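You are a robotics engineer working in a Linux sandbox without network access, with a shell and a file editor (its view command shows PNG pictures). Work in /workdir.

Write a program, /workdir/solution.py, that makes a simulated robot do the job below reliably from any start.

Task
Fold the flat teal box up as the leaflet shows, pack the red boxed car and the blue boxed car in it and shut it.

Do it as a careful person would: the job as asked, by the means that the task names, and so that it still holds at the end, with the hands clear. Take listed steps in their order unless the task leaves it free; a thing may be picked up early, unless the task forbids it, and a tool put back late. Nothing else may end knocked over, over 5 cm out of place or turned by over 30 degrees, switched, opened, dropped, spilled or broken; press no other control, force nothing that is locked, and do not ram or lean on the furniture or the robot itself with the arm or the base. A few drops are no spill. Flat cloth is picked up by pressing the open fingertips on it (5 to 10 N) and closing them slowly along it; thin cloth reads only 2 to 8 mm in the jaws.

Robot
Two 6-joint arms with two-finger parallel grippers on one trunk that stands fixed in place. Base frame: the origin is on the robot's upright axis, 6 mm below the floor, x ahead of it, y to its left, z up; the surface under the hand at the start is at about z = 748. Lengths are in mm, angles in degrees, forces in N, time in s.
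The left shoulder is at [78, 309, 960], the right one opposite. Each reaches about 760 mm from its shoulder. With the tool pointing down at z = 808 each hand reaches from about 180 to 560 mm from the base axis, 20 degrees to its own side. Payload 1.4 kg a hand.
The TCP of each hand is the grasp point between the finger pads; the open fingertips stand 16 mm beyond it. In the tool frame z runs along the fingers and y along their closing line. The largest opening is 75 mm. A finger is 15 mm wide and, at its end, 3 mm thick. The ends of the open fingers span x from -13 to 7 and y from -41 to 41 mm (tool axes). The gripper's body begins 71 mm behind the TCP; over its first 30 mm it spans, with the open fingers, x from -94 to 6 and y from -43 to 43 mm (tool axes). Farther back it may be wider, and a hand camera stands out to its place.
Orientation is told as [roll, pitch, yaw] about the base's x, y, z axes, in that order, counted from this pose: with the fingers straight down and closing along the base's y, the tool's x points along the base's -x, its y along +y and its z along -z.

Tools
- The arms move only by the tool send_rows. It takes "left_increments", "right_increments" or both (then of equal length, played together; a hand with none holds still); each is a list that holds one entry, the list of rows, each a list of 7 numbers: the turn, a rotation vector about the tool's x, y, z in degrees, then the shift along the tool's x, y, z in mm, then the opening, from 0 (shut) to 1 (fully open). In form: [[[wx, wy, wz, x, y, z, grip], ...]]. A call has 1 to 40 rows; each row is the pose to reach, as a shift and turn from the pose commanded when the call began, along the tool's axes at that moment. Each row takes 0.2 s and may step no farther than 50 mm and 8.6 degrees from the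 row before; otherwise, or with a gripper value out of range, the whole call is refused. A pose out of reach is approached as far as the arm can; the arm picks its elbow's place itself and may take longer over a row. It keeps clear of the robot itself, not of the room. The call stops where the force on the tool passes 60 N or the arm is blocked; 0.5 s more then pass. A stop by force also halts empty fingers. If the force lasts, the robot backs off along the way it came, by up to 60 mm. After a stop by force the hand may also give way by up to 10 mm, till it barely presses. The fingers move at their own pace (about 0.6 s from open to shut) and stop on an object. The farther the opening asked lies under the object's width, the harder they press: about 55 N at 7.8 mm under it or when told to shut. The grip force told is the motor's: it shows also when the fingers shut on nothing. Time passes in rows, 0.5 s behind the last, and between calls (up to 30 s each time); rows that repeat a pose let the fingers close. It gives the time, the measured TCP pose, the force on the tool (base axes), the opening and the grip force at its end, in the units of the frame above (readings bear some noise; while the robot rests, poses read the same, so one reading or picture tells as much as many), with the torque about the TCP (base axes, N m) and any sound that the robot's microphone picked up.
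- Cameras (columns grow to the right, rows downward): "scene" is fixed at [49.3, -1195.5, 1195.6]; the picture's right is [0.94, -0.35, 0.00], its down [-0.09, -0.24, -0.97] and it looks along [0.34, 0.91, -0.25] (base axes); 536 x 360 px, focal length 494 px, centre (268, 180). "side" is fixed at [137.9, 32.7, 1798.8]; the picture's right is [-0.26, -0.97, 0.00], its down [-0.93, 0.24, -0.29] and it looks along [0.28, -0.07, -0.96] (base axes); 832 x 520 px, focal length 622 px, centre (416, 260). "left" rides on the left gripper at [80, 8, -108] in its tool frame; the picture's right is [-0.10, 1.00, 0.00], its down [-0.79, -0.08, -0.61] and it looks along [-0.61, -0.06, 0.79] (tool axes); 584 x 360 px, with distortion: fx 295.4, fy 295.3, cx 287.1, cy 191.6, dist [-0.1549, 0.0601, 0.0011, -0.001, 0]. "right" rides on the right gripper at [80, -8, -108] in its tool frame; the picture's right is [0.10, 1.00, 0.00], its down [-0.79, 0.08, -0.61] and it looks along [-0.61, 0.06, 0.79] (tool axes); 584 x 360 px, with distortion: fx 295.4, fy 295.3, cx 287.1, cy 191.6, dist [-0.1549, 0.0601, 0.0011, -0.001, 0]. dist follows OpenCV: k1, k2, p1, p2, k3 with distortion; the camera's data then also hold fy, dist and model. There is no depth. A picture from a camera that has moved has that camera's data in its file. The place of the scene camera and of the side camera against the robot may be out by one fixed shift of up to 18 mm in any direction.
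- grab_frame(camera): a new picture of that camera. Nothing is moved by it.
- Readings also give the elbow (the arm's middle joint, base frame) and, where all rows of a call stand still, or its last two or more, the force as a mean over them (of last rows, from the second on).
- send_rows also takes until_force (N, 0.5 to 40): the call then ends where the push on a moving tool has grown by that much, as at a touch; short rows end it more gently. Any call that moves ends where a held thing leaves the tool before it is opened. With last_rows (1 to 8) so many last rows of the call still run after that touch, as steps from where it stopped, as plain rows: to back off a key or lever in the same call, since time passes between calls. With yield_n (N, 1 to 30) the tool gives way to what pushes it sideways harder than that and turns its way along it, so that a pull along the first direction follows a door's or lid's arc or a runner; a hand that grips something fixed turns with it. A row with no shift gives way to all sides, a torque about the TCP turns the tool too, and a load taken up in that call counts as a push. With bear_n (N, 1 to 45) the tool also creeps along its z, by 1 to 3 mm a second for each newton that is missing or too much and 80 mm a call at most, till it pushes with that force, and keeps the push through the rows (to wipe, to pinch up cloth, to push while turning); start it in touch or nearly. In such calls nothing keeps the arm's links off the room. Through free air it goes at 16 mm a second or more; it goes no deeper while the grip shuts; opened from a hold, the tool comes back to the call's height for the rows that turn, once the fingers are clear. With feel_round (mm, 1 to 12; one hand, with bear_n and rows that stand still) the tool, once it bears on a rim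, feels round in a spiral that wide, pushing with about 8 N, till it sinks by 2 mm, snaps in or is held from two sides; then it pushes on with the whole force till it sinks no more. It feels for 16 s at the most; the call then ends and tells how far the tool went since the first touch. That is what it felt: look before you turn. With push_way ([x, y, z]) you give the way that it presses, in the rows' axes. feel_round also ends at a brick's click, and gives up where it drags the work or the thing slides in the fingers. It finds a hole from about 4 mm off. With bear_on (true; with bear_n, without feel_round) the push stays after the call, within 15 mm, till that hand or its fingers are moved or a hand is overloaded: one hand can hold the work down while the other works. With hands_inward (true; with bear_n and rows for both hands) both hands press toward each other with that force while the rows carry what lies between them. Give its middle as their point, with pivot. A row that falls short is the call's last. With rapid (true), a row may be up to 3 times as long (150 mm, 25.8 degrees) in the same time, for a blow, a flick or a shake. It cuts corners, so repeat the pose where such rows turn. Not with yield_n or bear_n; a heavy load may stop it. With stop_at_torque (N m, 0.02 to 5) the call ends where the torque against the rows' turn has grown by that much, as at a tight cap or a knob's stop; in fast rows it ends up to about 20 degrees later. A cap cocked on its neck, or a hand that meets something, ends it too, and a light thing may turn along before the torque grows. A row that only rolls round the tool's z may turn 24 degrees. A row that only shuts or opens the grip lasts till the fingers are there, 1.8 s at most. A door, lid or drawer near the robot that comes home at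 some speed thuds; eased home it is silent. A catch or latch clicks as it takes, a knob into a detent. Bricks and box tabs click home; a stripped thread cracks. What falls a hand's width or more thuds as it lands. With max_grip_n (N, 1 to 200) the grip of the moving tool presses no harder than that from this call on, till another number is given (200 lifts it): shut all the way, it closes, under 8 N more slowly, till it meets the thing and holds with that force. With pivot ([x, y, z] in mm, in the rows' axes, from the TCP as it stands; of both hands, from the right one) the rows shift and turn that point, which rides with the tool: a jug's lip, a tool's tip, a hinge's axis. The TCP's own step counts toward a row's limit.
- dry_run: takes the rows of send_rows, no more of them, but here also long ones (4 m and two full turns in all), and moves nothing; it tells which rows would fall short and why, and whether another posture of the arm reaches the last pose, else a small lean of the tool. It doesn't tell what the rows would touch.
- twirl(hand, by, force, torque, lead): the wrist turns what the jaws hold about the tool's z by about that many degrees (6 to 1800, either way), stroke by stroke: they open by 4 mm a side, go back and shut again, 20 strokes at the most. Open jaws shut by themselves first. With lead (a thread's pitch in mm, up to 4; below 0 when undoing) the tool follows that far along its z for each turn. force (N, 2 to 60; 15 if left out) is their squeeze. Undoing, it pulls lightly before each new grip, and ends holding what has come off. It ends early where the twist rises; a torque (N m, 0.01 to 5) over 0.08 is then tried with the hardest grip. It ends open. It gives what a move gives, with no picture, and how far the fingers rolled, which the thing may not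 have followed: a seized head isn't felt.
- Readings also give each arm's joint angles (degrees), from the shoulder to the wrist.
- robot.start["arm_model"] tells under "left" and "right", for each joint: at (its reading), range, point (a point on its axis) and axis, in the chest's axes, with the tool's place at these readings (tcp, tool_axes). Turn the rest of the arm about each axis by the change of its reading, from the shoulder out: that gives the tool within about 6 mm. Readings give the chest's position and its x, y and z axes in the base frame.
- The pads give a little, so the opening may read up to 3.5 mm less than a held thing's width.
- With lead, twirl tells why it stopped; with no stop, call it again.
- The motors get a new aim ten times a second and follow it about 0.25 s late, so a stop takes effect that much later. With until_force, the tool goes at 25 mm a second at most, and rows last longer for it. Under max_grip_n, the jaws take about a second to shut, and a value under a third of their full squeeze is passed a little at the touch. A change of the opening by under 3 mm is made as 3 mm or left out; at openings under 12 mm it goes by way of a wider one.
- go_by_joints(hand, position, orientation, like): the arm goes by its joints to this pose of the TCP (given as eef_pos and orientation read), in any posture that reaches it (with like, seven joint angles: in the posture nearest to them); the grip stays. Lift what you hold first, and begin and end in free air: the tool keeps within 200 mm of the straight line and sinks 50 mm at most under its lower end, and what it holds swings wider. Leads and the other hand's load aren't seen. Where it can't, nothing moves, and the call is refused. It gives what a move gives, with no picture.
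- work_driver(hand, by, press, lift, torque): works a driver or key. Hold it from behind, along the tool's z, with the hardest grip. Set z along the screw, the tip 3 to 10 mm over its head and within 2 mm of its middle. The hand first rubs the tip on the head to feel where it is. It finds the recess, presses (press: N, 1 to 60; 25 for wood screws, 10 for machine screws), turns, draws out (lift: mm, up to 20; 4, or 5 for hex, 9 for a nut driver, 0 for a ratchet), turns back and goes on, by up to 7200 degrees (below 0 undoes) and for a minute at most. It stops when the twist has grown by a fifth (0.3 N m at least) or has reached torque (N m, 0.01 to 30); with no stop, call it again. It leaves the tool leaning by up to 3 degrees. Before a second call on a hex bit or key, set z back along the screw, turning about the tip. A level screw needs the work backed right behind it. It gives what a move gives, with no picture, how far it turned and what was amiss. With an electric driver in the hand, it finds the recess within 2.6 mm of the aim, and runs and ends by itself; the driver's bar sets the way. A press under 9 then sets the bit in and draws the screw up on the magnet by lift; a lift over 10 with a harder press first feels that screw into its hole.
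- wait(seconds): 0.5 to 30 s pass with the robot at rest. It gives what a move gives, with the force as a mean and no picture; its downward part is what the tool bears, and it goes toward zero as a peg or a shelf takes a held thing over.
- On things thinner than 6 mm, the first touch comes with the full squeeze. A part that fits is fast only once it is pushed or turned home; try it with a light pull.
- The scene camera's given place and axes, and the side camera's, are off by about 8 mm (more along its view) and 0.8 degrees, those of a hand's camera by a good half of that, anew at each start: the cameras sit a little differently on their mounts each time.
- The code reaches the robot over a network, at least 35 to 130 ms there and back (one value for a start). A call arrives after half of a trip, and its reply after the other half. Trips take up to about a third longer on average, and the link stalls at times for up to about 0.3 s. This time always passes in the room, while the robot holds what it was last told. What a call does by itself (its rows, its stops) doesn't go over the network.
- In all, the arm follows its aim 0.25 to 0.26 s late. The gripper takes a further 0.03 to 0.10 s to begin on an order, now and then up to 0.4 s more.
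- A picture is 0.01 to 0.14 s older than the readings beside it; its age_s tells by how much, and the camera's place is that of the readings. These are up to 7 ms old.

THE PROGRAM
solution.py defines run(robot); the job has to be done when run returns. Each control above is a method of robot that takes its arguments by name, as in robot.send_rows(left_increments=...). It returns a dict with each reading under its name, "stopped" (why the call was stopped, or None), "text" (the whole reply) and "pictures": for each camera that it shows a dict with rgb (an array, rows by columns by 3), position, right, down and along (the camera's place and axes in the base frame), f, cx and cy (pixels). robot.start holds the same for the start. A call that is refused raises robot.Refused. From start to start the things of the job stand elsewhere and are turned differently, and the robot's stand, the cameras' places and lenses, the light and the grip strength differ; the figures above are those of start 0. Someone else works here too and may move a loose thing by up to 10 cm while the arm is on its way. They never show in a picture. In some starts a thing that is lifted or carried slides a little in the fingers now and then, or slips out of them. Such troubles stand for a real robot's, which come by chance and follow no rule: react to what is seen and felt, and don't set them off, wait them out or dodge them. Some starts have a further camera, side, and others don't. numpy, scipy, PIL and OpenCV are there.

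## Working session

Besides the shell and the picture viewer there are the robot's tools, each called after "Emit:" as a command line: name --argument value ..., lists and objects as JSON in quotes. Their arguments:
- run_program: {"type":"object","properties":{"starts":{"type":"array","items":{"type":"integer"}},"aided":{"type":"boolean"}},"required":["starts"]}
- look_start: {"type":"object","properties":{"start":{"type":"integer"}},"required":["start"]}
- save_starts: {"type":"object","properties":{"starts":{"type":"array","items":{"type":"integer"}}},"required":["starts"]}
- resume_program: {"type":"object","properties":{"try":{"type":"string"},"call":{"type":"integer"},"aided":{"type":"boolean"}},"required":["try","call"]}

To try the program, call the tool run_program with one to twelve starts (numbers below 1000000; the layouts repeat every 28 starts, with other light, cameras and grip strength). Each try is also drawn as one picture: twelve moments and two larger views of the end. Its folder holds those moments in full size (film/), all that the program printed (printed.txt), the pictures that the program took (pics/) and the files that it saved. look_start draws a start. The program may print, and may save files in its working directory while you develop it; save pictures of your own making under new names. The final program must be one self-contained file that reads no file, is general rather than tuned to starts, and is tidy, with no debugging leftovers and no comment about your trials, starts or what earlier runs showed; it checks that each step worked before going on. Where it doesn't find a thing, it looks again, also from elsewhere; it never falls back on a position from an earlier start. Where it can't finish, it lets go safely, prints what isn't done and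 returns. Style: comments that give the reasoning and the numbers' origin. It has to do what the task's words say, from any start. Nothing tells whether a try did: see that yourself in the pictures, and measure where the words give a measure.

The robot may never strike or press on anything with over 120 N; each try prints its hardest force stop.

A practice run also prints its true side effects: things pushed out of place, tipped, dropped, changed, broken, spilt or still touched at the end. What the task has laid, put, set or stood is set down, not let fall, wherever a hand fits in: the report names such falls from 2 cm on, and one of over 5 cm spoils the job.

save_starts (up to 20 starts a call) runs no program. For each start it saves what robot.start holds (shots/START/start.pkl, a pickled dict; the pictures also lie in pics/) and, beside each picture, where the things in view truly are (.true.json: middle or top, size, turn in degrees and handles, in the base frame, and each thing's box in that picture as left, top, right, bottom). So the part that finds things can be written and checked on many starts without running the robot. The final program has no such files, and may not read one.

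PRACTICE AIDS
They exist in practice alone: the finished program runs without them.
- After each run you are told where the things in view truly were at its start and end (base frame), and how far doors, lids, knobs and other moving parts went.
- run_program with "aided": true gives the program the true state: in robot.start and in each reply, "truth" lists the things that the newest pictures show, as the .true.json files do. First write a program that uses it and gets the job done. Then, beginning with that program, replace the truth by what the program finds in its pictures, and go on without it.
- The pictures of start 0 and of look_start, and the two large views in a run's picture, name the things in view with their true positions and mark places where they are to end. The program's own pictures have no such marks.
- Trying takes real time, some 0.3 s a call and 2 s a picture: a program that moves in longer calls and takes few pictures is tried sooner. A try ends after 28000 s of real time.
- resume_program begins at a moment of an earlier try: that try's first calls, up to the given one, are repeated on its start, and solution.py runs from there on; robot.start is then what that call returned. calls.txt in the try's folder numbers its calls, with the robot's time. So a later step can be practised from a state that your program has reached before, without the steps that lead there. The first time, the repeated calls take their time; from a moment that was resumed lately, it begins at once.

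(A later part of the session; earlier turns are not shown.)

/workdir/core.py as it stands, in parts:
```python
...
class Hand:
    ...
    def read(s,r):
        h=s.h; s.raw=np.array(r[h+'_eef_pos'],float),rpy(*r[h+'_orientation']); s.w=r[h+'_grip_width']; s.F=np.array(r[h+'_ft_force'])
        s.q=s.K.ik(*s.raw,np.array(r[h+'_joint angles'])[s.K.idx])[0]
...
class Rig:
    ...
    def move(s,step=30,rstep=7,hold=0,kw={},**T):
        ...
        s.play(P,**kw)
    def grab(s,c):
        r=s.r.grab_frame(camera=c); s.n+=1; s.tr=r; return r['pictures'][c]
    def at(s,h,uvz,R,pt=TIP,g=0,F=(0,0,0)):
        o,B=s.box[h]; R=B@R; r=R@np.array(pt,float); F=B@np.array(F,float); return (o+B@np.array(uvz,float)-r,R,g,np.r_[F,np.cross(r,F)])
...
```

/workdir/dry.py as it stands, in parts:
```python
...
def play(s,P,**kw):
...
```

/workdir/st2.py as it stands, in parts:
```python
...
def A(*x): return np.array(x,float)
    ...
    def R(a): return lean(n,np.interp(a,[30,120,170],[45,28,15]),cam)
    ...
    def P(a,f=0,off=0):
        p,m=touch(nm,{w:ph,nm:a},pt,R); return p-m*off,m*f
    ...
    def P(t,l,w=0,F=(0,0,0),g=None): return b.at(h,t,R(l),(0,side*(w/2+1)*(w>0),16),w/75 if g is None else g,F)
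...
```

```bash
cd /workdir && cat st2.py steps.py solution.py
```

```text
from steps import *
def A(*x): return np.array(x,float)
def unit(v): v=np.array(v,float); return v/np.linalg.norm(v)
def lean(d,t,cam):
    """tool leaning by t toward the level direction d, camera side toward cam"""
    d=unit(d); return rotv(np.cross(Z,d),t)@tool(-Z,cam)
def az(a): return A(cs(a),sn(a),0)
FING=np.array([(x,s*np.interp(z,[0,16,36,56],[2.2,5,11,19]),-z) for z in np.arange(0,60,2.) for x in np.linspace(-np.interp(z,[0,16,36,51,68],[5,20,40,55,94]),5.5,8) for s in(-1,1)])
def touch(name,ang,pt,R):
    Rp,tp=frames(ang)[name]; loc=FING@R.T@Rp; m=inpoly(loc[:,:2]+pt,PANELS[name][3]); n=Rp[:,2]
    return Rp@A(*pt,0)+tp-n*loc[m,2].max(),n
def now(b): return truth(b.last)
def hold(b,h,uv,R,F=18,look=True):
    top=b.at(h,(*uv,75),R,g=1); b.move(**{h:top},hold=2); b.learn(h,.7)
    if look: relook(b,h)
    b.move(**{h:[b.at(h,(*uv,75),R,g=0)]},hold=2)
    b.move(**{h:[b.at(h,(*uv,10),R)]},step=15); b.move(**{h:[b.at(h,(*uv,3),R),b.at(h,(*uv,3),R,F=(0,0,-F))]},step=5)
    b.held=(h,uv,R)
def unhold(b,z=80):
    h,uv,R=b.held; b.move(**{h:[b.at(h,(*uv,3),R),b.at(h,(*uv,z),R)]},step=20)
def settle(b,h,tip,R,F,tol=2,cap=10,n=3,**k):
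    F=np.array(F,float)
    for i in range(n):
        e=tip-b.rel(h,k.get('pt',TIP))
        if np.linalg.norm(e)<tol: break
        d=.3*e; F=F+d*min(1,2.5/np.linalg.norm(d)); F*=min(1,cap/np.linalg.norm(F)); b.move(**{h:b.at(h,tip,R,F=F,**k)},hold=1)
    return F
def foldup(b,h,c,n,L,cam,peak,phi0):
    c=A(*c,1.5); r=L-11
    def fr(a): return n*cs(a)+Z*sn(a),Z*cs(a)-n*sn(a)
    def tip(a): e,m=fr(a); return c+r*e-3.5*m
    def R(a): return lean(n,np.interp(a,[30,120,170],[45,28,15]),cam)
    out=c+n*(L+10); b.move(**{h:b.at(h,out+Z*70,R(0),g=1)},hold=2); b.learn(h,.7); relook(b,h)
    b.move(**{h:b.at(h,out+Z*70,R(0))},hold=2); b.move(**{h:b.at(h,out+Z*10,R(0))},step=15)
    b.move(**{h:[b.at(h,out,R(0),F=-2*Z),b.at(h,c+n*(L-4),R(0),F=-2*Z-2*n)]},step=4,hold=1); T(b,'under',h)
    a0=8; f=np.zeros(2)
    for a1 in (50,90,peak):
        def F(a): e,m=fr(a); return f[0]*e+(f[1]+np.interp(a,[phi0,phi0+14,160],[0,1.3,6]))*m
        b.move(**{h:[b.at(h,tip(a),R(a),F=F(a)) for a in np.linspace(a0,a1,int((a1-a0)/6)+2)[1:]]},hold=1)
        f=f+np.array(fr(a1))@(settle(b,h,tip(a1),R(a1),F(a1))-F(a1)); a0=a1; T(b,f'at {a1} {f} {tip(a1)}',h)
    s=.58*(peak-14)
    b.move(**{h:[b.at(h,tip(a),R(a),F=F(peak)@fr(peak)[1]*fr(a)[1]*np.clip((a-s)/(peak-s),0,1)) for a in np.linspace(peak,s-22,12)[1:]]},hold=1)
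    b.move(**{h:b.at(h,tip(s-22)+n*35+Z*55,R(s-22))},step=20); T(b,'free')
def hand(sv): return 'left' if sv>0 else 'right'
def sidewall(b,sv):
    h,o=hand(sv),hand(-sv); nm='LS' if sv>0 else 'RS'; n=sv*V
    b.move(**{o:b.at(o,-n*130+Z*90,lean(-n,22,-U))})
    straddle(b,h,n*76.5,n,43.5,-U,0,16,22,log=False); sync(b); print(b.ang)
    b.move(**{h:b.at(h,n*135+Z*75,lean(n,45,-U),g=1)})
    hold(b,o,(0,0),lean(-n,22,-U)); foldup(b,h,(0,76.5*sv),n,43.5,-U,128,b.ang.get(nm,0)); unhold(b); sync(b)
def ear(b,sv,su,peak=150):
    h,o=hand(sv),hand(-sv); w='LS' if sv>0 else 'RS'; nm=w[0]+('FE' if su<0 else 'BE'); n=sv*V; ph=b.ang[w]
    R=lean(n,90-ph,n); pt=(su*(65.6+36),sv*100)
    def P(a,f=0,off=0):
        p,m=touch(nm,{w:ph,nm:a},pt,R); return p-m*off,m*f
    up=R@A(0,0,-1); p0=P(0,off=8)[0]
    b.move(**{h:b.at(h,p0+up*70,R,g=1)},hold=2); b.learn(h,.7); relook(b,h)
    hold(b,o,(-su*25,-sv*15),lean(-n,22,-U))
    b.move(**{h:b.at(h,p0+up*70,R)},hold=2); b.move(**{h:b.at(h,p0,R)},step=12); a0=0; f=np.zeros(3)
    for a1 in (90,peak):
        b.move(**{h:[b.at(h,P(a)[0],R,F=P(a,1+a/100)[1]) for a in np.linspace(a0,a1,int((a1-a0)/8)+2)[1:]]},hold=1); a0=a1
        T(b,f'ear {a1} {P(a1)[0]}',h)
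    F=settle(b,h,P(peak)[0],R,P(peak,2.5)[1],cap=5); T(b,f'ear {F}',h); s=.58*(peak-14)
    b.move(**{h:[b.at(h,P(a)[0],R) for a in np.linspace(peak,s-18,10)[1:]]},hold=1)
    b.move(**{h:b.at(h,P(s-18)[0]+up*70,R)},step=15); T(b,'free'); unhold(b); sync(b)
def truecar(b,h,which):
    """car pose in this hand's frame, from the truth (development only)"""
    b.grab('side'); cars=sorted([t for t in b.tr['truth'] if t['name']=='boxed car'],key=lambda t:-t['centre'][1]); t=cars[which]
    o,B=boxframe(b.tr); o2,B2=b.box[h]; return B.T@(A(*t['centre'])-o),t['yaw']-np.degrees(np.arctan2(B[1,0],B[0,0])),t['size']
def movecar(b,h,c,yaw,c2,yaw2,lift=8):
    H=b.H[h]; best=None
    for k in (0,180):
        for k2 in (0,180):
            d=(yaw2+k2-yaw-k+180)%360-180
            if abs(d)>90: continue
            R1,R2=tool(-Z,az(yaw+k)),tool(-Z,az(yaw2+k2)); m=min(H.solve(*b.at(h,(*p[:2],8),R)[:2],H.qc)[2] for p,R in((c,R1),(c2,R2)))
            if best is None or m>best[0]: best=(m,R1,R2)
    _,R1,R2=best; P=lambda p,z,R,g:b.at(h,(*p[:2],z),R,g=g)
    b.move(**{h:P(c,70,R1,1)},hold=2); b.learn(h,.7); b.move(**{h:P(c,8,R1,1)},step=15); b.move(**{h:P(c,8,R1,0)},hold=5,kw=dict(max_grip_n=9)); print('car w',H.w)
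    b.move(**{h:[P(c,8+lift,R1,0),P(c2,8+lift,R2,0)]},step=15); print('car w',H.w,b.force(h)); b.move(**{h:P(c2,6,R2,0)},step=4,hold=1); b.move(**{h:P(c2,7,R2,.85)},hold=2); b.move(**{h:P(c2,80,R2,.85)})
def pinchside(b,h,sv,u=15):
    w='LS' if sv>0 else 'RS'; ph=b.ang[w]; n=sv*V; R=lean(n,90-ph,-U); Rp,tp=frames(b.ang)[w]; p=Rp@A(u,sv*(76.5+18),1.5)+tp; up=-R[:,2]
    b.move(**{h:b.at(h,p+up*65,R,g=1)},hold=2); b.learn(h,.7); relook(b,h,True)
    b.move(**{h:[b.at(h,p+up*40,R,g=.4),b.at(h,p,R,g=.4)]},step=12); b.move(**{h:b.at(h,p,R)},hold=5,kw=dict(max_grip_n=20)); T(b,'pinched',h)
    return p,R
def carry(b,h,p,R,xy,yaw):
    o,B=b.box[h]; y0=np.degrees(np.arctan2(B[1,0],B[0,0])); path=[]
    for t in np.linspace(0,1,6)[1:]:
        b.box[h]=(o+t*(A(*xy,o[2])-o),rv([0,0,t*(yaw-y0)])@B); path.append(b.at(h,p,R))
    b.move(**{h:path},step=8,rstep=3,hold=2); T(b,'carried',h)
    for k in b.box: b.box[k]=b.box[h]
CH=('FW','WT','IW')
def front1(b):
    RB=lean(az(120),52,az(210)); side=1 if (RB@V)[2]<0 else -1; lo=(0,side*37.5,16)
    P=lambda p,R=RB,F=(0,0,0):b.at('left',p,R,lo,1,F)
    b.move(left=b.at('left',(0,150,110),lean(V,20,-U)))
    p,R=pinchside(b,'right',-1); carry(b,'right',p,R,(368,35),-45)
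    b.move(left=P((-140,105,65)),hold=2); b.learn('left',.7); relook(b,'left',True); b.save('p1')
    Q=lambda a:b.at('right',A(69,0,0)+rv([0,a,0])@(p-A(69,0,0)),rv([0,a,0])@R)
    b.move(right=Q(10),step=6,rstep=3,hold=1); T(b,'tipped','right')
    b.move(left=[P((-140,95,8)),P((-140,56,6))],step=10,hold=1); T(b,'under','left',lo)
    b.move(right=Q(4),step=4,rstep=2,hold=1); b.move(right=(*Q(4)[:2],.4),hold=2); b.move(right=b.at('right',p-R[:,2]*65,R,g=.4),step=15); T(b,'let go')
    hold(b,'right',(12,-12),lean(A(1,-.7,0),27,-V+U*0),look=False); T(b,'held')
    for a in ((25,8,5),(42,17,12),(58,25,20),(72,32,27),(84,38,32)):
        Rp,tp=frames(dict(zip(CH,a)))['IW']; t=Rp@A(-146,52,-6)+tp
        b.move(left=P(t,F=Rp[:,2]*2),step=8,hold=1); T(b,f'{a} {t}','left',lo)
    for a in ((58,25,20),(25,8,5)):
        Rp,tp=frames(dict(zip(CH,a)))['IW']; t=Rp@A(-146,52,-6)+tp; b.move(left=P(t),step=10)
    b.move(left=[P(t+A(0,50,0)),P(t+A(0,50,30))],step=15); T(b,'free')
def front2(b,v0=12):
    h='left'; R=lambda l:rv([0,-l,0])@lean(V,15,-V); side=1 if R(0)[0,1]>0 else -1
    def P(t,l,w=0,F=(0,0,0),g=None): return b.at(h,t,R(l),(0,side*(w/2+1)*(w>0),16),w/75 if g is None else g,F)
    def C(a,l,r=32): return touch('IW',dict(zip(CH,a)),(-118.8-r,v0),R(l))
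    def face(a,r=32):
        Rp,tp=frames(dict(zip(CH,a)))['IW']; return Rp@A(-118.8-r,v0,-1.2)+tp,Rp[:,2]
    f0=b.ang.get('FW',50); t0=C((f0-12,0,0),20)[0]
    b.move(left=[b.at(h,(-150,110,110),lean(az(150),25,az(240)),g=1),P(t0+A(-10,10,60),15,g=1)],hold=2); b.learn(h,.7); relook(b,h,True)
    b.move(left=P(t0+A(-10,0,60),15),hold=2); b.move(left=P(t0,20),step=12)
    for a,l in (((f0,1,1),20),((70,9,8),20),((81,20,18),18),((84,35,30),10),((82,52,46),0)):
        t,n=C(a,l); b.move(left=P(t,l,F=n*np.interp(sum(a),[50,120,180],[0,2,3])),step=6,hold=1); T(b,f'{a} {t}',h)
    t,n=face(a); b.move(left=P(t,-2,F=n*3)); b.move(left=[P(t,-2,w,n*3) for w in range(8,57,8)],hold=1,kw=dict(max_grip_n=25)); b.move(left=P(t,20,56,n*3),rstep=4,hold=1); T(b,'opened',h,(0,side*28,16))
    for a,l in (((90,55,50),20),((90,62,62),14),((90,68,75),8),((90,70,88),3),((90,72,98),0)):
        t,n=face(a); w=(t[0]+70.5)/cs(l)-1; b.move(left=P(t,l,w,n*4+U*3),step=5,hold=2); T(b,f'{a} {t} {w:.0f}',h,(0,side*(b.L.w/2+1),16))
    b.move(left=P(A(-59.5,v0,13),0,10,g=0),step=4,hold=5); T(b,'shut',h,(0,side*(b.L.w/2+1),16)); b.save('f2')
    b.move(left=P(A(-55,v0,13),0,20),hold=3); T(b,'eased',h)
from core import *
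def tool(z,x):
    z=np.array(z,float); z/=np.linalg.norm(z); x=np.array(x,float); x-=z*(x@z); x/=np.linalg.norm(x); return np.array([x,np.cross(z,x),z]).T
U,V,Z=np.eye(3); sn,cs=lambda a:np.sin(np.radians(a)),lambda a:np.cos(np.radians(a))
def T(b,tag,h=None,pt=TIP):
    t=truth(b.last); print(tag,*([b.rel(h,pt),b.H[h].w] if h else []),t.pop('box',''),t)
def sync(b):
    b.grab('side'); t=truth(b.tr); t.pop('box',0); b.ang=t
def relook(b,h,wide=False):
    b.box[h]=b.look(h,wide)
def drag(b,h,xy,yaw):
    H=b.H[h]
    for it in range(4):
        o,B=b.box[h]; y0=np.degrees(np.arctan2(B[1,0],B[0,0])); d=np.array(xy)-o[:2]
        if np.linalg.norm(d)<6 and abs(yaw-y0)<2: return
        R=tool(-Z,-U); F=(0,0,-8)
        b.move(**{h:b.at(h,(0,0,50),R,g=1)},hold=1); b.move(**{h:[b.at(h,(0,0,3),R,g=1),b.at(h,(0,0,3),R,g=1,F=F)]},step=12)
        p0,R0_=H.pose(); goal=(np.r_[xy,o[2]],rv([0,0,yaw-y0])@B); b.box[h]=goal; lead=np.zeros(3)
        for k in range(3):
            b.move(**{h:b.at(h,(0,0,3),R,g=1,F=F+goal[1].T@lead)},step=8,rstep=3,hold=1)
            p,Rn=H.pose(); Q=Rn@R0_.T; now=p+Q@(o-p0); e=(goal[0]-now)*[1,1,0]; print(' drag',e)
            if np.linalg.norm(e)<4: break
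            lead=lead+.2*e
        turn=unrv(Q)[2]; b.box[h]=(np.r_[now[:2],o[2]],rv([0,0,turn])@B)
        b.move(**{h:[b.at(h,(0,0,3),R,g=1,F=F),b.at(h,(0,0,3),R,g=1),b.at(h,(0,0,110),R,g=1)]},hold=1); relook(b,h,True)
def straddle(b,h,c,n,L,cam,phi0,d,amax,N=12,Fd=18,log=True):
    # c: point of the crease (table level), n: outward unit vector
    H=b.H[h]; c=np.array(c,float); R0_=tool(-Z,cam); ax=np.cross(n,Z); side=-np.sign(R0_[:,1]@n)
    hh=L*sn(phi0)+1.5*(1-cs(phi0)); a0=-np.degrees(np.arctan(3.3/(d+L+6)))
    def geo(al):
        dl=np.degrees(np.arcsin(min(1,(hh+d*sn(al-a0))/L))); return d*cs(al)+L*cs(dl)+1.5*sn(dl),al-a0+dl
    def P(al,w,z=3,F=0,g=None): return b.at(h,c-n*d+Z*z,rotv(ax,al)@R0_,(0,side*(w/2+1),16),w/75 if g is None else g,(0,0,-F))
    w0=geo(a0)[0]; wo=min(75,w0+9); up=max(14,hh+10); top=min(100,max(70,b.rel(h)[2]))
    b.move(**{h:[P(a0,wo,top),P(a0,wo,70)]},hold=2,kw=dict(max_grip_n=N)); b.learn(h,.7); relook(b,h)
    b.move(**{h:[P(a0,wo,up)]},step=15); b.move(**{h:[P(a0,wo,3),P(a0,wo,3,Fd)]},step=6)
    if log: T(b,'down',h,(0,side*H.w/2,16))
    b.move(**{h:[P(a0,w,3,Fd) for w in np.linspace(wo,w0,4)[1:]]+[P(a0,w0,3,Fd,0)]},hold=3)
    if log: T(b,'shut',h,(0,side*H.w/2,16))
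    b.move(**{h:[P(a,geo(a)[0],3,Fd,0) for a in np.linspace(a0,amax,int((amax-a0)/3)+1)[1:]]},hold=1)
    w1,ph=geo(amax)
    if log: T(b,f'top want {w1:.1f} {ph:.0f}',h,(0,side*H.w/2,16))
    b.move(**{h:[P(amax,min(75,w1+8),3,Fd),P(amax-8,min(75,w1+14),3,Fd/2),P(amax-12,75,3,0),P(amax-12,75,15),P(5,75,70)]},step=15)
    if log: T(b,'left')
def pinchwall(b,h,c,n,L,cam,phi0,over,N=25,Fd=10,log=True):
    H=b.H[h]; c=np.array(c,float); R0_=tool(-Z,cam); ax=np.cross(n,Z); side=-np.sign(R0_[:,1]@n)
    def P(al,w,d,z=3,F=0,g=None): return b.at(h,c-n*d+Z*z,rotv(ax,al)@R0_,(0,side*(w/2+.5),16),w/75 if g is None else g,(0,0,-F))
    d=max(7,7-L*cs(phi0)); w0=d+max(0,L*cs(phi0))+2; wo=w0+7
    b.move(**{h:[P(0,wo,d,max(70,b.rel(h)[2])),P(0,wo,d,70)]},hold=2,kw=dict(max_grip_n=N)); b.learn(h,.7); relook(b,h)
    b.move(**{h:[P(0,wo,d,15)]},step=12); b.move(**{h:[P(0,wo,d,3),P(0,wo,d,3,Fd)]},step=6)
    if log: T(b,'down',h,(0,side*H.w/2,16))
    b.move(**{h:[P(0,w,min(d,w-1.5),3,Fd) for w in np.linspace(wo,3,int(wo/4))[1:]]+[P(0,3,1.5,3,Fd,0)]},hold=4)
    if log: T(b,'shut',h,(0,side*H.w/2,16))
    b.move(**{h:P(over,3,1.5,3,Fd,0)},rstep=3,hold=1)
    if log: T(b,'over %s'%unrv((b.box[h][1].T@H.pose()[1])@R0_.T),h,(0,side*H.w/2,16))
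    b.move(**{h:[P(over-16,3,1.5,3,Fd,0)]},rstep=4)
    b.move(**{h:[P(over-16,20,10,3,0)]},hold=2); b.move(**{h:[P(0,20,10,70,0)]},step=15)
    if log: T(b,'left')
import sys; sys.path.insert(0,'/workdir')
from st2 import *
def run(robot):
    b=Rig.load(robot,'/workdir/runs/022_start6/state_f1.pkl'); sync(b); dry=type(robot).__name__=='R'
    unhold(b,20); R=lean(A(1,-.5,0),32,-V); uv=(28,-8)
    b.move(right=b.at('right',(*uv,15),R)); b.move(right=[b.at('right',(*uv,3),R),b.at('right',(*uv,3),R,F=(0,0,-18))],step=5); b.held=('right',uv,R)
    front2(b)
```

```bash
cd /workdir && cat lib0.py vis0.py tips.py dry.py lg.py mont.py
```

```text
import numpy as np, pickle
from scipy.spatial.transform import Rotation as Rot
R0=np.diag([-1.,1,-1])
def rpy(r,p,y): return Rot.from_euler('xyz',[r,p,y],degrees=True).as_matrix()@R0
def torpy(R): return Rot.from_matrix(R@R0).as_euler('xyz',degrees=True)
class Bot:
    def __init__(s,robot):
        s.r=robot; s.last=robot.start; s.log=[]
        s.cmd={h:s.meas(h) for h in('left','right')}
        s.grip={h:s.last[h+'_grip_width']/75 for h in('left','right')}
    def meas(s,h): return np.array(s.last[h+'_eef_pos'],float),rpy(*s.last[h+'_orientation'])
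    def rows(s,h,poses):
        p0,R0_=s.cmd[h]
        return [[*map(float,Rot.from_matrix(R0_.T@R).as_rotvec(degrees=True)),*map(float,R0_.T@(p-p0)),float(g)] for p,R,g in poses]
    def move(s,step=30,rstep=7,hold=0,kw={},**t):
        n=1
        for h,(p,R,g) in t.items():
            p0,Ra=s.cmd[h]
            n=max(n,int(np.ceil(np.linalg.norm(np.array(p)-p0)/step)),int(np.ceil(np.degrees(Rot.from_matrix(Ra.T@R).magnitude())/rstep)))
        P={}
        for h,(p,R,g) in t.items():
            p0,Ra=s.cmd[h]; w=Rot.from_matrix(Ra.T@R).as_rotvec()
            P[h]=[(p0+(np.array(p)-p0)*min(1,k/n),Ra@Rot.from_rotvec(w*min(1,k/n)).as_matrix(),g) for k in range(1,n+1+hold)]
        return s.play(P,**kw)
    def play(s,P,**kw):
        N=len(next(iter(P.values())))
        for i in range(0,N,40):
            s.last=s.r.send_rows(**{h+'_increments':[s.rows(h,q[i:i+40])] for h,q in P.items()},**kw)
            for h,q in P.items():
                p,R,g=q[i:i+40][-1]; s.cmd[h]=(p,R); s.grip[h]=g
            s.log.append({k:v for k,v in s.last.items() if k!='pictures'})
            if s.last['stopped']: print('STOP',s.last['stopped']); break
        return s.last
    def rep(s,h,tag=''):
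        p,R=s.meas(h); pc,Rc=s.cmd[h]
        print(tag,h,'t',s.last['t'],'p',p,'err',np.round(p-pc,1),'rerr',np.round(Rot.from_matrix(R@Rc.T).as_rotvec(degrees=True),1),'F',s.last[h+'_ft_force'],'w',s.last[h+'_grip_width'])
def rotv(a,deg):
    a=np.array(a,float); return Rot.from_rotvec(a/np.linalg.norm(a)*np.radians(deg)).as_matrix()
class Kin:
    def __init__(s,start,h):
        m=start['arm_model'][h]; s.idx=[0,1,3,4,5,6]
        s.at=np.array(m['at'])[s.idx]; s.rng=np.array(m['range'])[s.idx]
        s.pt=np.array(m['point'])[s.idx]+start['chest position']; ax=np.array(m['axis'])[s.idx]; s.ax=ax/np.linalg.norm(ax,axis=1)[:,None]
        s.tcp=np.array(m['tcp'])+start['chest position']; s.R=Rot.from_matrix(np.array(m['tool_axes']).T).as_matrix()
    def fk(s,q,full=False):
        R=np.eye(3);t=np.zeros(3);P=[];A=[]
        for i in range(6):
            P.append(R@s.pt[i]+t);A.append(R@s.ax[i])
            a=s.ax[i];th=np.radians(q[i]-s.at[i]);K=np.array([[0,-a[2],a[1]],[a[2],0,-a[0]],[-a[1],a[0],0]])
            Ri=np.eye(3)+np.sin(th)*K+(1-np.cos(th))*K@K
            t=R@(s.pt[i]-Ri@s.pt[i])+t;R=R@Ri
        p=R@s.tcp+t
        return (p,R@s.R,np.array(P),np.array(A)) if full else (p,R@s.R)
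    def jac(s,q):
        p,R,P,A=s.fk(q,True); return np.vstack([np.cross(A,p-P).T,A.T])
    def ik(s,p,R,q=None):
        q=np.array([0,30,90,60,90,0.]) if q is None else np.array(q,float)
        for it in range(60):
            pp,RR,P,A=s.fk(q,True)
            e=np.r_[p-pp,200*Rot.from_matrix(R@RR.T).as_rotvec()]
            if np.linalg.norm(e)<0.05: break
            J=np.vstack([np.cross(A,pp-P).T,200*A.T])
            d=np.degrees(np.linalg.solve(J.T@J+25*np.eye(6),J.T@e))
            q=q+d*min(1,20/np.abs(d).max())
        return q,np.linalg.norm(e),np.minimum(q-s.rng[:,0],s.rng[:,1]-q).min()
import cv2
def project(c,P):
    P=np.asarray(P,float)-c['position']
    z=P@c['along']; x=P@c['right']/z; y=P@c['down']/z
    if 'dist' in c:
        k1,k2,p1,p2,k3=c['dist']; r=np.minimum(x*x+y*y,3); d=1+k1*r+k2*r*r
        x,y=x*d+2*p1*x*y+p2*(r+2*x*x),y*d+p1*(r+2*y*y)+2*p2*x*y
    return np.stack([c['f']*x+c['cx'],c.get('fy',c['f'])*y+c['cy']],-1)
def rectify(c,o,ex,ey,xr,yr,k=4,grid=10):
    X,Y=np.meshgrid(np.arange(xr[0],xr[1],1/k),np.arange(yr[0],yr[1],1/k))
    uv=project(c,np.array(o)+X[...,None]*np.array(ex)+Y[...,None]*np.array(ey)).astype(np.float32)
    im=cv2.remap(np.ascontiguousarray(c['rgb'][:,:,::-1]),uv[...,0]-.5,uv[...,1]-.5,cv2.INTER_CUBIC)
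    if grid:
        o2=im.copy()
        for x in range(int(np.ceil(xr[0]/grid))*grid,xr[1],grid):
            cv2.line(o2,(int((x-xr[0])*k),0),(int((x-xr[0])*k),9999),(0,255,255) if x%50 else (0,0,255),1)
            if x%20==0: cv2.putText(im,str(x),(int((x-xr[0])*k)+1,10),0,.35,(0,255,0),1);cv2.putText(o2,str(x),(int((x-xr[0])*k)+1,10),0,.35,(0,255,0),1)
        for y in range(int(np.ceil(yr[0]/grid))*grid,yr[1],grid):
            cv2.line(o2,(0,int((y-yr[0])*k)),(9999,int((y-yr[0])*k)),(0,255,255) if y%50 else (0,0,255),1)
            if y%20==0: cv2.putText(im,str(y),(0,int((y-yr[0])*k)),0,.35,(0,255,0),1);cv2.putText(o2,str(y),(0,int((y-yr[0])*k)),0,.35,(0,255,0),1)
        im=cv2.addWeighted(im,.75,o2,.25,0)
    return im
SHORT={'left side':'LS','right side':'RS','left front ear':'LFE','right front ear':'RFE','left back ear':'LBE','right back ear':'RBE','front wall':'FW','wall top':'WT','inner wall':'IW','back wall':'BW','lid':'LID','left lid wing':'LW','right lid wing':'RW','lid flap':'FL'}
def truth(r):
    o={}
    for t in r.get('truth',[]):
        n=t['name']
        if n=='flat teal box': o['box']=[*t['centre'],t['yaw']+90,t['tilt']]
        elif n[14:] in SHORT and abs(t['now'])>0.4: o[SHORT[n[14:]]]=t['now']
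    return o
def boxframe(r):
    t=[t for t in r['truth'] if t['name']=='flat teal box'][0]
    return np.array([*t['centre'][:2],t['centre'][2]-1.5]),rotv([0,0,1],t['yaw']+90)
from lib0 import *
from scipy.ndimage import map_coordinates
def mirror(half): return half+[(u,-v) for u,v in half[::-1]]
def flip(poly): return [(u,-v) for u,v in poly[::-1]]
SIDE=[(-66.5,76.5),(66.5,76.5),(66.5,120),(-66.5,120)]
FE=[(-65.6,80),(-65.6,118.2),(-102,118.2),(-121,108),(-121,80)]
BE=[(65.6,80),(116.3,80),(116.3,108),(98,118),(65.6,118)]
WING=[(120,71.8),(234,71.8),(222,106.8),(157,106.8),(145,100.5),(135,94),(126,85.5),(121.5,79)]
PANELS={
 'base':(None,None,None,mirror([(69,76.5),(-69,76.5)])),
 'LS':('base',(0,76.5),(1,0),SIDE),'RS':('base',(0,-76.5),(-1,0),flip(SIDE)),
 'LFE':('LS',(-65.6,0),(0,1),FE),'RFE':('RS',(-65.6,0),(0,1),flip(FE)),
 'LBE':('LS',(65.6,0),(0,-1),BE),'RBE':('RS',(65.6,0),(0,-1),flip(BE)),
 'FW':('base',(-69,0),(0,1),mirror([(-69,77.3),(-111.9,77.3)])),
 'WT':('FW',(-111.9,0),(0,1),mirror([(-111.9,74),(-118.8,74)])),
 'IW':('WT',(-118.8,0),(0,1),mirror([(-118.8,74),(-160.3,71.5),(-160.3,59.5),(-163.2,59.5),(-163.2,25.5),(-160.3,25.5)])),
 'BW':('base',(69.2,0),(0,-1),mirror([(112.1,76.5),(69.2,76.5)])),
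 'LID':('BW',(112.1,0),(0,-1),mirror([(240.5,72.3),(112.1,72.3)])),
 'LW':('LID',(0,71.8),(1,0),WING),'RW':('LID',(0,-71.8),(-1,0),flip(WING)),
 'FL':('LID',(240.5,0),(0,-1),mirror([(276.3,55),(240.5,67)])),
}
def frames(ang):
    F={'base':(np.eye(3),np.zeros(3))}
    for n,(par,pv,ax,_) in PANELS.items():
        if par:
            R=rotv([*ax,0],ang.get(n,0)); c=np.array([*pv,1.5]); Rp,tp=F[par]
            F[n]=(Rp@R,Rp@(c-R@c)+tp)
    return F
def inpoly(P,poly):
    poly=np.asarray(poly,float); x,y=P[:,0,None],P[:,1,None]; a=poly; b=np.roll(poly,-1,0)
    with np.errstate(all='ignore'):
        c=((a[:,1]>y)!=(b[:,1]>y))&(x<(b[:,0]-a[:,0])*(y-a[:,1])/(b[:,1]-a[:,1])+a[:,0])
    return c.sum(1)%2==1
def edge_samples(step=3.):
    out=[]
    for n,(_,_,_,poly) in PANELS.items():
        p=np.array(poly,float); area=np.sum(p[:,0]*np.roll(p[:,1],-1)-p[:,1]*np.roll(p[:,0],-1))
        for i,(a,b) in enumerate(zip(p,np.roll(p,-1,0))):
            L=np.linalg.norm(b-a)
            if L<5: continue
            t=(b-a)/L; nn=np.array([t[1],-t[0]])*np.sign(area); k=max(1,int((L-3)/step))
            for s in (np.arange(k)+.5)/k*(L-3)+1.5:
                q=a+t*s; o=(q+nn*1.0)[None]
                if any(inpoly(o,PANELS[m][3])[0] for m in PANELS): continue
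                out.append((n,q,t,nn,i))
    return out
ES=edge_samples()
E_N=np.array([e[0] for e in ES]);E_P=np.array([e[1] for e in ES]);E_T=np.array([e[2] for e in ES]);E_O=np.array([e[3] for e in ES]);E_I=np.array([e[4] for e in ES])
def teal(rgb):
    f=rgb.astype(np.float32); return (f[...,1]+f[...,2]-2*f[...,0])/(f.sum(2)+40)
def hit(F,eye,P,skip=None):
    """first panel crossing along eye->P (param t) """
    T=np.full(len(P),np.inf)
    for n,(R,t) in F.items():
        e=(eye-t)@R; q=(P-t)@R
        with np.errstate(all='ignore'): s=(1.5-e[2])/(q[:,2]-e[2])
        m=(s>0)&inpoly((e+(q-e)*s[:,None])[:,:2],PANELS[n][3])
        if skip is not None: m&=skip!=n
        T=np.where(m,np.minimum(T,s),T)
    return T
def campose(c): return np.array([c['right'],c['down'],c['along']]).T,np.array(c['position'],float)
def proj(c,Rc,pc,P): return project({**c,'position':pc,'right':Rc[:,0],'down':Rc[:,1],'along':Rc[:,2]},P)
def finger_mask(c,h,w,grow=5):
    Rc=np.array([[-.1,1,0],[-.79,-.08,-.61],[-.61,-.06,.79]]).T*[[1],[1],[1]]; pc=np.array([80,8,-108.])
    if h=='right': Rc=np.array([[.1,1,0],[-.79,.08,-.61],[-.61,.06,.79]]).T; pc=np.array([80,-8,-108.])
    m=np.zeros(c['rgb'].shape[:2],np.uint8)
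    for s in(-1,1):
        P=np.array([(x,s*(w/2+y),z) for z,x0,t in((17,-7,3),(-20,-42,12),(-58,-94,29)) for x in(x0,7) for y in(0,t)],float)
        cv2.fillConvexPoly(m,cv2.convexHull(proj(c,Rc,pc,P).astype(np.int32)),1)
    m[295:]=1
    return cv2.dilate(m,np.ones((2*grow+1,)*2,np.uint8))
def coarse(c,Rc,pc,ang,mask,reach=45):
    t=teal(c['rgb']); T=np.clip((t-0.08)/0.08,-1,1)*(mask==0); F=frames(ang); best=None
    T=cv2.copyMakeBorder(cv2.resize(T.astype(np.float32),None,fx=.5,fy=.5,interpolation=cv2.INTER_AREA),*[reach//2]*4,cv2.BORDER_CONSTANT,value=0)
    for roll in (-6,-3,0,3,6):
        R=Rc@rotv([0,0,1],roll); m=np.zeros((c['rgb'].shape[0]//2,c['rgb'].shape[1]//2),np.uint8)
        for n,(Rp,tp) in F.items():
            p=np.array(PANELS[n][3],float); p=np.concatenate([np.linspace(a,b,4,endpoint=False) for a,b in zip(p,np.roll(p,-1,0))])
            P=np.c_[p,np.full(len(p),1.5)]@Rp.T+tp
            if ((P-pc)@R[:,2]).min()<10: continue
            cv2.fillPoly(m,[(proj(c,R,pc,P)/2).round().astype(np.int32)],1)
        k=m.astype(np.float32); k=k-cv2.GaussianBlur(k,(0,0),6)
        S=cv2.matchTemplate(T,k,cv2.TM_CCORR); _,v,_,loc=cv2.minMaxLoc(S)
        if best is None or v>best[0]: best=(v,R,2*(np.array(loc)-reach//2))
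    _,R,d=best
    return R@Rot.from_rotvec([d[1]/c['f'],-d[0]/c['f'],0]).as_matrix()
def model_points(ang,eye,sel=None):
    F=frames(ang); P=np.zeros((len(ES),3));Tn=P.copy();O=P.copy()
    for n,(R,t) in F.items():
        m=E_N==n; e=(eye-t)@R
        facing=np.sum((e[:2]-E_P[m])*E_O[m],1)>0
        z=np.where(facing==(e[2]>1.5),ZB,3-ZB) if 0 else np.where(facing,ZB,3.) if e[2]>1.5 else np.where(facing,3-ZB,0.)
        P[m]=np.c_[E_P[m],z]@R.T+t; Tn[m]=E_T[m]@R[:,:2].T; O[m]=E_O[m]@R[:,:2].T
    return F,P,Tn,O
ZB=1.5
def measure(c,t,Rc,pc,ang,mask,rng):
    F,P,Tn,O=model_points(ang,pc)
    uv=proj(c,Rc,pc,P); d=proj(c,Rc,pc,P+Tn)-uv; n=np.c_[d[:,1],-d[:,0]]; n/=np.linalg.norm(n,axis=1)[:,None]+1e-9
    n*=np.sign(np.sum(n*(proj(c,Rc,pc,P+O)-uv),1))[:,None]
    H,W=t.shape; ok=((P-pc)@Rc[:,2]>20)&(uv[:,0]>4)&(uv[:,0]<W-5)&(uv[:,1]>4)&(uv[:,1]<H-5)
    ok[ok]&=mask[uv[ok,1].astype(int),uv[ok,0].astype(int)]==0
    dist=np.linalg.norm(P-pc,axis=1)
    ok&=hit(F,pc,P,E_N)>1-4/dist
    for k in(2.5,5,8): ok&=np.isinf(hit(F,pc,P+O*k))
    i=np.where(ok)[0]; s=np.arange(-rng-1.5,rng+1.6,.5)
    q=uv[i,None]+n[i,None]*s[None,:,None]
    pr=map_coordinates(t,[q[...,1]-.5,q[...,0]-.5],order=1,mode='nearest')
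    g=pr[:,:-4]-pr[:,4:]; sg=s[2:-2]
    g=g*(pr[:,:-4]>0.03)
    j=np.argmax((g*np.exp(-.5*(sg/rng)**2))[:,1:-1],1)+1; r=np.arange(len(i)); a,b,cc=g[r,j-1],g[r,j],g[r,j+1]
    off=sg[j]+.5*np.clip(.5*(a-cc)/np.minimum(a-2*b+cc,-1e-6),-1,1)
    good=b>0.1
    return i[good],(uv[i]+n[i]*off[:,None])[good],n[i][good],len(i)
def fit(c,Rc,pc,ang,mask,ranges=(14,8,4,2.5,2.5)):
    t=teal(c['rgb']); R0_,p0=Rc,pc
    for rng in ranges:
        i,tg,n,nv=measure(c,t,Rc,pc,ang,mask,rng)
        P=model_points(ang,pc)[1][i]
        for it in range(4):
            def res(x): return np.sum((proj(c,Rc@Rot.from_rotvec(x[:3]).as_matrix(),pc+x[3:],P)-tg)*n,1)
            r=res(np.zeros(6)); h=[1e-4]*3+[1e-2]*3; J=np.array([(res(np.eye(6)[k]*h[k])-r)/h[k] for k in range(6)]).T
            w=1/(1+(r/(rng/5))**2)
            A=J.T@(J*w[:,None])+np.diag([100]*3+[.002]*3)
            x=-np.linalg.solve(A,J.T@(w*r)); Rc=Rc@Rot.from_rotvec(x[:3]).as_matrix(); pc=pc+x[3:]
    return Rc,pc,dict(i=i,r=r,tg=tg,n=n,nv=nv,A=A,P=P)
def draw(c,Rc,pc,ang,info=None,k=2,mask=None):
    im=cv2.resize(c['rgb'][:,:,::-1],None,fx=k,fy=k,interpolation=cv2.INTER_CUBIC)
    for u in proj(c,Rc,pc,model_points(ang,pc)[1]): cv2.circle(im,tuple((u*k).clip(-1e4,1e4).astype(int)),1,(0,0,255),-1)
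    if info:
        for u in info['tg']: cv2.circle(im,tuple((u*k).astype(int)),1,(255,255,255),-1)
    if mask is not None:
        cs,_=cv2.findContours(cv2.resize(mask,None,fx=k,fy=k),0,1); cv2.drawContours(im,cs,-1,(255,0,255),1)
    return im
from vis0 import *
from scipy.optimize import least_squares
np.set_printoptions(precision=2,suppress=True,linewidth=170)
def mount(h):
    s=1 if h=='left' else -1
    return Rot.from_euler('xyz',[-37.76,0,90+5.59*s],degrees=True).as_matrix(),np.array([80,8.*s,-108])
def finger_pts(s,par,w=75):
    xf,xb,t0,t1,xb1,t2,xb2,x2=par
    return np.array([(x,s*(w/2+y),z) for z,x0,x1,t in((16,xb,xf,t0),(0,xb1,xf+(x2-xf)*.5,t1),(-12,xb2,x2,t2)) for x in(x0,x1) for y in(0,t)],float)
PAR=[4,-3,2.2,5,-20,8.5,-32,5]
def sil(c,Rm,pm,s,par):
    uv=proj(c,Rm,pm,finger_pts(s,par)); hull=cv2.convexHull(uv.astype(np.float32))[:,0].astype(float); return uv,hull
def find_tip(G,c,h,s):
    Rm,pm=mount(h); uv,hull=sil(c,Rm,pm,s,PAR); apex=uv[2:4].mean(0)
    k=4; m=np.zeros((34*k,44*k),np.uint8); o=np.floor(apex)-[22,10]
    cv2.fillConvexPoly(m,((hull-o)*k*16-8).round().astype(np.int32),1,shift=4)
    T=-cv2.resize(m.astype(np.float32),(44,34),interpolation=cv2.INTER_AREA)
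    r=28; x0,y0=o.astype(int); S=cv2.matchTemplate(G[y0-r:y0+34+r,x0-r:x0+44+r],T,cv2.TM_CCOEFF_NORMED)
    S=cv2.resize(S,None,fx=8,fy=8,interpolation=cv2.INTER_CUBIC); _,v,_,l=cv2.minMaxLoc(S)
    d=(np.array(l)+.5)/8-.5-r
    return apex+d,v,hull+d
if __name__=='__main__':
  out={'left':[],'right':[]}; ims=[]
  for s in range(28):
    d=pickle.load(open(f'shots/{s}/start.pkl','rb'))
    for h in out:
        c=d['pictures'][h]; G=np.minimum(c['rgb'].max(2),130).astype(np.float32)
        t=[find_tip(G,c,h,sg) for sg in(-1,1)]
        if min(x[1] for x in t)>.75:
            Rm,pm=mount(h); P=np.array([finger_pts(sg,PAR)[2:4].mean(0) for sg in(-1,1)])
            r=least_squares(lambda x:np.r_[(proj(c,Rm@Rot.from_rotvec(x[3:],degrees=True).as_matrix(),pm+x[:3],P)-[t[0][0],t[1][0]]).ravel()/.3,x[:3]/4,x[3:]/.4],np.zeros(6))
            out[h].append(r.x)
  for h in out: a=np.array(out[h]); print(h,len(a),a.mean(0),a.std(0))
  for s in (6,20):
    st,P=pickle.load(open(f'runs/007_start{s}/pics.pkl','rb'))
    for h in('right','left'):
        C=[c for hh,c,l,_ in P if hh==h and l[h+'_grip_width']>74]; c=C[0]
        m=np.percentile(np.array([c['rgb'] for c in C]),70,axis=0).astype(np.uint8); G=np.minimum(m.max(2),130).astype(np.float32)
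        t=[find_tip(G,c,h,sg) for sg in(-1,1)]; Rm,pm=mount(h); Pp=np.array([finger_pts(sg,PAR)[2:4].mean(0) for sg in(-1,1)])
        r=least_squares(lambda x:np.r_[(proj(c,Rm@Rot.from_rotvec(x[3:],degrees=True).as_matrix(),pm+x[:3],Pp)-[t[0][0],t[1][0]]).ravel()/.3,x[:3]/4,x[3:]/.4],np.zeros(6))
        print(s,h,t[0][1],t[1][1],'in cam axes',Rm.T@r.x[:3],r.x[3:])
        for a,_,hull in t:
            x0,y0=(a-[22,10]).astype(int); im=cv2.resize(m[y0:y0+44,x0:x0+44,::-1],None,fx=8,fy=8,interpolation=cv2.INTER_CUBIC)
            cv2.polylines(im,[((hull-[x0,y0])*8).astype(np.int32)],True,(0,0,255)); ims.append(im)
  cv2.imwrite('v/a.png',np.vstack([np.hstack(ims[:4]),np.hstack(ims[4:])]))
# offline run of solution.py on a perfect arm: reach, shelf, table and hand-hand clearance
import sys,os; sys.path.insert(0,'/workdir'); os.makedirs('/tmp/dry',exist_ok=True); os.chdir('/tmp/dry')
import core,geo,numpy as np,builtins,traceback
from core import *
from scipy.spatial import cKDTree
rep={}
def play(s,P,**kw):
    ln=tuple(f.lineno for f in traceback.extract_stack() if f.filename.endswith(('solution.py','steps.py','st2.py','st3.py')))
    N=len(next(iter(P.values())))
    for k in range(N):
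        for h,path in P.items():
            H=s.H[h]; p,R,g,W=path[k]; q,e,m=H.solve(p,R,H.qc); q0=q; q=q+np.degrees(H.K.jac(q).T@W/1000/KJ); m=np.minimum(q-H.K.rng[:,0],H.K.rng[:,1]-q).min()
            H.qc=H.q=q0; H.aim=(p,R); H.grip=g; H.W=W; H.w=75*g
            if k%2 and k<N-1: continue
            C={n:geo.arm(n,G.q+G.dq(G.q),G.w) for n,G in s.H.items()}; me=np.concatenate(C[h]); ot=np.concatenate(C['left' if h=='right' else 'right'])
            z=s.box[h][0][2]; d=min(geo.slab(me+[0,0,dz]) for dz in(731-z,750-z)); hh=cKDTree(ot).query(me)[0].min(); tb=C[h][1][:,2].min()-z
            bad=min((m if e<1 else -99)-5,d-12,hh-15,tb-12)
            if bad<0 and bad<rep.get(ln,(0,))[0]: rep[ln]=(bad,f'{ln} {h} k{k}/{N} tip{s.rel(h).round()} q{q.round()} e{e:.0f} m{m:.0f} shelf{d:.0f} hands{hh:.0f} table{tb:.0f}\n')
Rig.play=play; Rig.look=lambda s,h,wide=False:s.box[h]; Rig.grab=lambda s,c:setattr(s,'tr',s.last); Rig.save=lambda s,n:0; Rig.learn=lambda s,h,k=1:0
import steps; steps.sync=lambda b:0
class R:
    dry=True
    start={'truth':[{'name':'flat teal box','centre':[0,0,0],'yaw':0,'tilt':0}],'text':''}
    def wait(s,**k): return s.start
builtins.print=lambda *a,**k:0
import solution
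try: solution.run(R())
finally: sys.stdout.write(''.join(v[1] for v in rep.values())+'dry done\n')
import pickle,sys
from core import *
f=open(sys.argv[1]+'/log.pkl','rb'); L=[]
while 1:
    try: L.append(pickle.load(f))
    except EOFError: break
b=pickle.load(open(sys.argv[2],'rb')); h=sys.argv[3]; H=b.H[h]
for d in L[int(sys.argv[4]):int(sys.argv[5])]:
    qc,q,F,tq,w,t=d[h]; H.q=q; H.qc=qc; print(t,b.rel(h),w,b.force(h))
import sys,cv2,numpy as np
# mont.py out scale cols files...
out,sc,cols=sys.argv[1],float(sys.argv[2]),int(sys.argv[3])
ims=[]
for f in sys.argv[4:]:
    crop=None
    if ':' in f: f,c=f.split(':'); crop=list(map(int,c.split(',')))
    im=cv2.imread(f)
    if crop: im=im[crop[1]:crop[3],crop[0]:crop[2]]
    im=cv2.resize(im,None,fx=sc,fy=sc,interpolation=cv2.INTER_CUBIC if sc>1 else cv2.INTER_AREA)
    cv2.putText(im,f.split('/')[-1][:-4],(3,14),0,0.5,(0,0,255),1); ims.append(im)
H=max(i.shape[0] for i in ims);W=max(i.shape[1] for i in ims)
ims=[cv2.copyMakeBorder(i,0,H-i.shape[0],0,W-i.shape[1],0) for i in ims]
while len(ims)%cols: ims.append(ims[0]*0)
cv2.imwrite(out,np.vstack([np.hstack(ims[i:i+cols]) for i in range(0,len(ims),cols)]))
```

View /workdir/start0/pics/000_side.png

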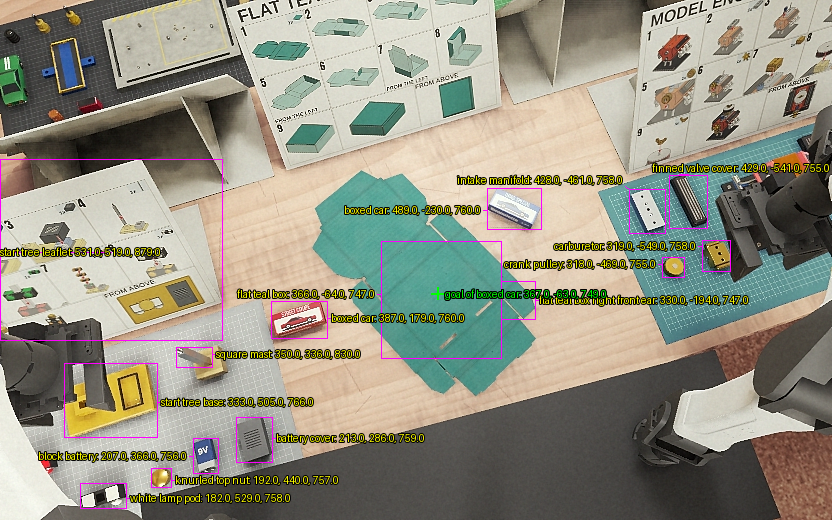

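```bash
cd /workdir && ls runs runs/023_start6 runs/023_start6/film; cat runs/023_start6/printed.txt; ls v | head -50
```

```text
runs:
003_start0
004_start0
005_start6
006_start6
007_start20
007_start6
008_start6
009_start6
010_start6
011_start6
012_start6
013_start6
014_start6
015_start27
016_start6
017_start6
018_start6
019_start6
020_start6
021_start6
022_start6
023_start6

runs/023_start6:
calls.txt
film
film.png
log.pkl
pics
printed.txt
solution.py
state_f2.pkl

runs/023_start6/film:
00_333s.png
01_333s.png
02_351s.png
03_351s.png
04_371s.png
05_371s.png
06_392s.png
07_392s.png
08_414s.png
09_414s.png
10_421s.png
11_421s.png
look left 102 168 d [-2.1 -4.6 -1.7] [ 0.5 -0.2 -1. ]
(50.8, 1, 1) [-129.5   12.    58.2] [-129.3   12.3   61.2] 4.1 [357.0, 39.0, 737.0, -43.0, 0] {'IW': 11.7, 'WT': 10.6, 'RS': 62.4, 'FW': 35.6, 'LFE': 81.8, 'RFE': 80.4, 'LS': 59.1}
(70, 9, 8) [-90.6  12.   80.3] [-93.4  12.4  83.7] 2.7 [357.0, 39.0, 737.0, -43.0, 0] {'IW': -3.0, 'WT': -1.5, 'RS': 62.4, 'FW': 75.9, 'LFE': 81.8, 'RFE': 82.2, 'LS': 59.1}
(81, 20, 18) [-62.3  12.   80.5] [-67.2  12.7  86.1] 3.6 [357.0, 39.0, 737.0, -43.0, 0] {'IW': -10.8, 'WT': -7.5, 'RS': 62.2, 'FW': 99.5, 'LFE': 108.2, 'RFE': 111.4, 'LS': 59.1}
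(84, 35, 30) [-44.5  12.   69.7] [-47.1  12.7  83.6] 5.6 [357.0, 39.0, 737.0, -43.0, 0] {'IW': -7.4, 'WT': -3.2, 'RS': 60.1, 'FW': 109.8, 'LFE': 140.8, 'RFE': 145.5, 'LS': 57.4}
(82, 52, 46) [-38.2  12.   51.7] [-31.7  13.   77. ] 7.6 [357.0, 39.0, 737.0, -43.0, 0] {'IW': -1.0, 'WT': 4.4, 'RS': 55.5, 'FW': 115.1, 'LFE': 152.9, 'RFE': 153.9, 'LS': 54.9}
opened [-48.7  13.8  39.1] 56.2 [357.0, 39.0, 737.0, -43.0, 0] {'WT': 1.5, 'FW': 62.5, 'IW': 1.4, 'LFE': 85.7, 'RS': 56.3, 'RFE': 86.6, 'LS': 53.2}
(90, 55, 50) [-31.7  12.   42.7] 40 [-39.   17.   34.9] 40.1 [357.0, 39.0, 737.0, -43.0, 0] {'WT': 1.4, 'FW': 72.4, 'IW': 1.4, 'LFE': 85.7, 'RS': 56.3, 'RFE': 86.6, 'LS': 53.2}
(90, 62, 62) [-34.9  12.   32. ] 36 [-38.7  16.5  31.7] 37.1 [357.0, 39.0, 737.0, -43.0, 0] {'WT': 1.4, 'FW': 79.7, 'IW': 1.4, 'LFE': 85.7, 'RS': 56.3, 'RFE': 86.6, 'LS': 53.2}
(90, 68, 75) [-41.2  12.   23.1] 29 [-44.4  16.1  27.3] 28.3 [357.0, 39.0, 737.0, -43.0, 0] {'WT': 1.2, 'FW': 87.5, 'IW': 0.8, 'LFE': 88.0, 'RS': 56.3, 'RFE': 88.1, 'LS': 53.2}
(90, 70, 88) [-48.   12.   18.1] 22 [-50.5  15.1  25.1] 21.2 [357.0, 39.0, 737.0, -43.0, 0] {'WT': 2.1, 'FW': 90.8, 'IW': 1.6, 'LFE': 91.5, 'RS': 56.4, 'RFE': 91.4, 'LS': 53.2}
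(90, 72, 98) [-54.2  12.   15.5] 15 [-56.6  14.6  24.3] 14.2 [357.0, 39.0, 737.0, -43.0, 0] {'WT': 2.8, 'FW': 93.0, 'IW': 2.4, 'LFE': 95.1, 'RS': 56.4, 'RFE': 95.1, 'LS': 53.2}
shut [-65.7  14.3  24.2] 5.8 [357.0, 39.0, 737.0, -43.0, 0] {'WT': -2.4, 'FW': 89.3, 'IW': 13.2, 'LFE': 90.1, 'RS': 56.5, 'RFE': 89.9, 'LS': 53.2}
saved f2 call 231
eased [-67.   14.2  24.5] 19.8 [357.0, 39.0, 737.0, -43.0, 0] {'WT': 5.8, 'FW': 84.9, 'IW': 6.2, 'LFE': 86.8, 'RS': 56.5, 'RFE': 86.6, 'LS': 53.2}
a.png
scene0.png
scene1.png
scene2.png
scene3.png
side0.png
side1.png
side2.png
side3.png
```

```bash
cd /workdir && python3 - <<'E'
s=open('core.py').read()
s=s.replace("    def grab(s,c):","""    def jaws(s,h,g,N=200):
        H=s.H[h]; s.play({h:[(*H.aim,g,H.W)]},max_grip_n=N)
        if g==0 and N==200 and H.w>2: s.play({h:[(*H.aim,g,H.W)]*3})
    def grab(s,c):""")
open('core.py','w').write(s)
s=open('st2.py').read()
s=s.replace("b.move(**{h:[b.at(h,(*uv,75),R,g=0)]},hold=2)","b.jaws(h,0)")
s=s.replace("b.move(**{h:b.at(h,out+Z*70,R(0))},hold=2);","b.jaws(h,0);")
s=s.replace("b.move(**{h:b.at(h,p0+up*70,R)},hold=2);","b.jaws(h,0);")
s=s.replace("b.move(left=P(t0+A(-10,0,60),15),hold=2);","b.jaws(h,0); b.move(left=P(t0+A(-10,0,60),15));")
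open('st2.py','w').write(s)
E
python3 dry.py
```

```text
dry done
```

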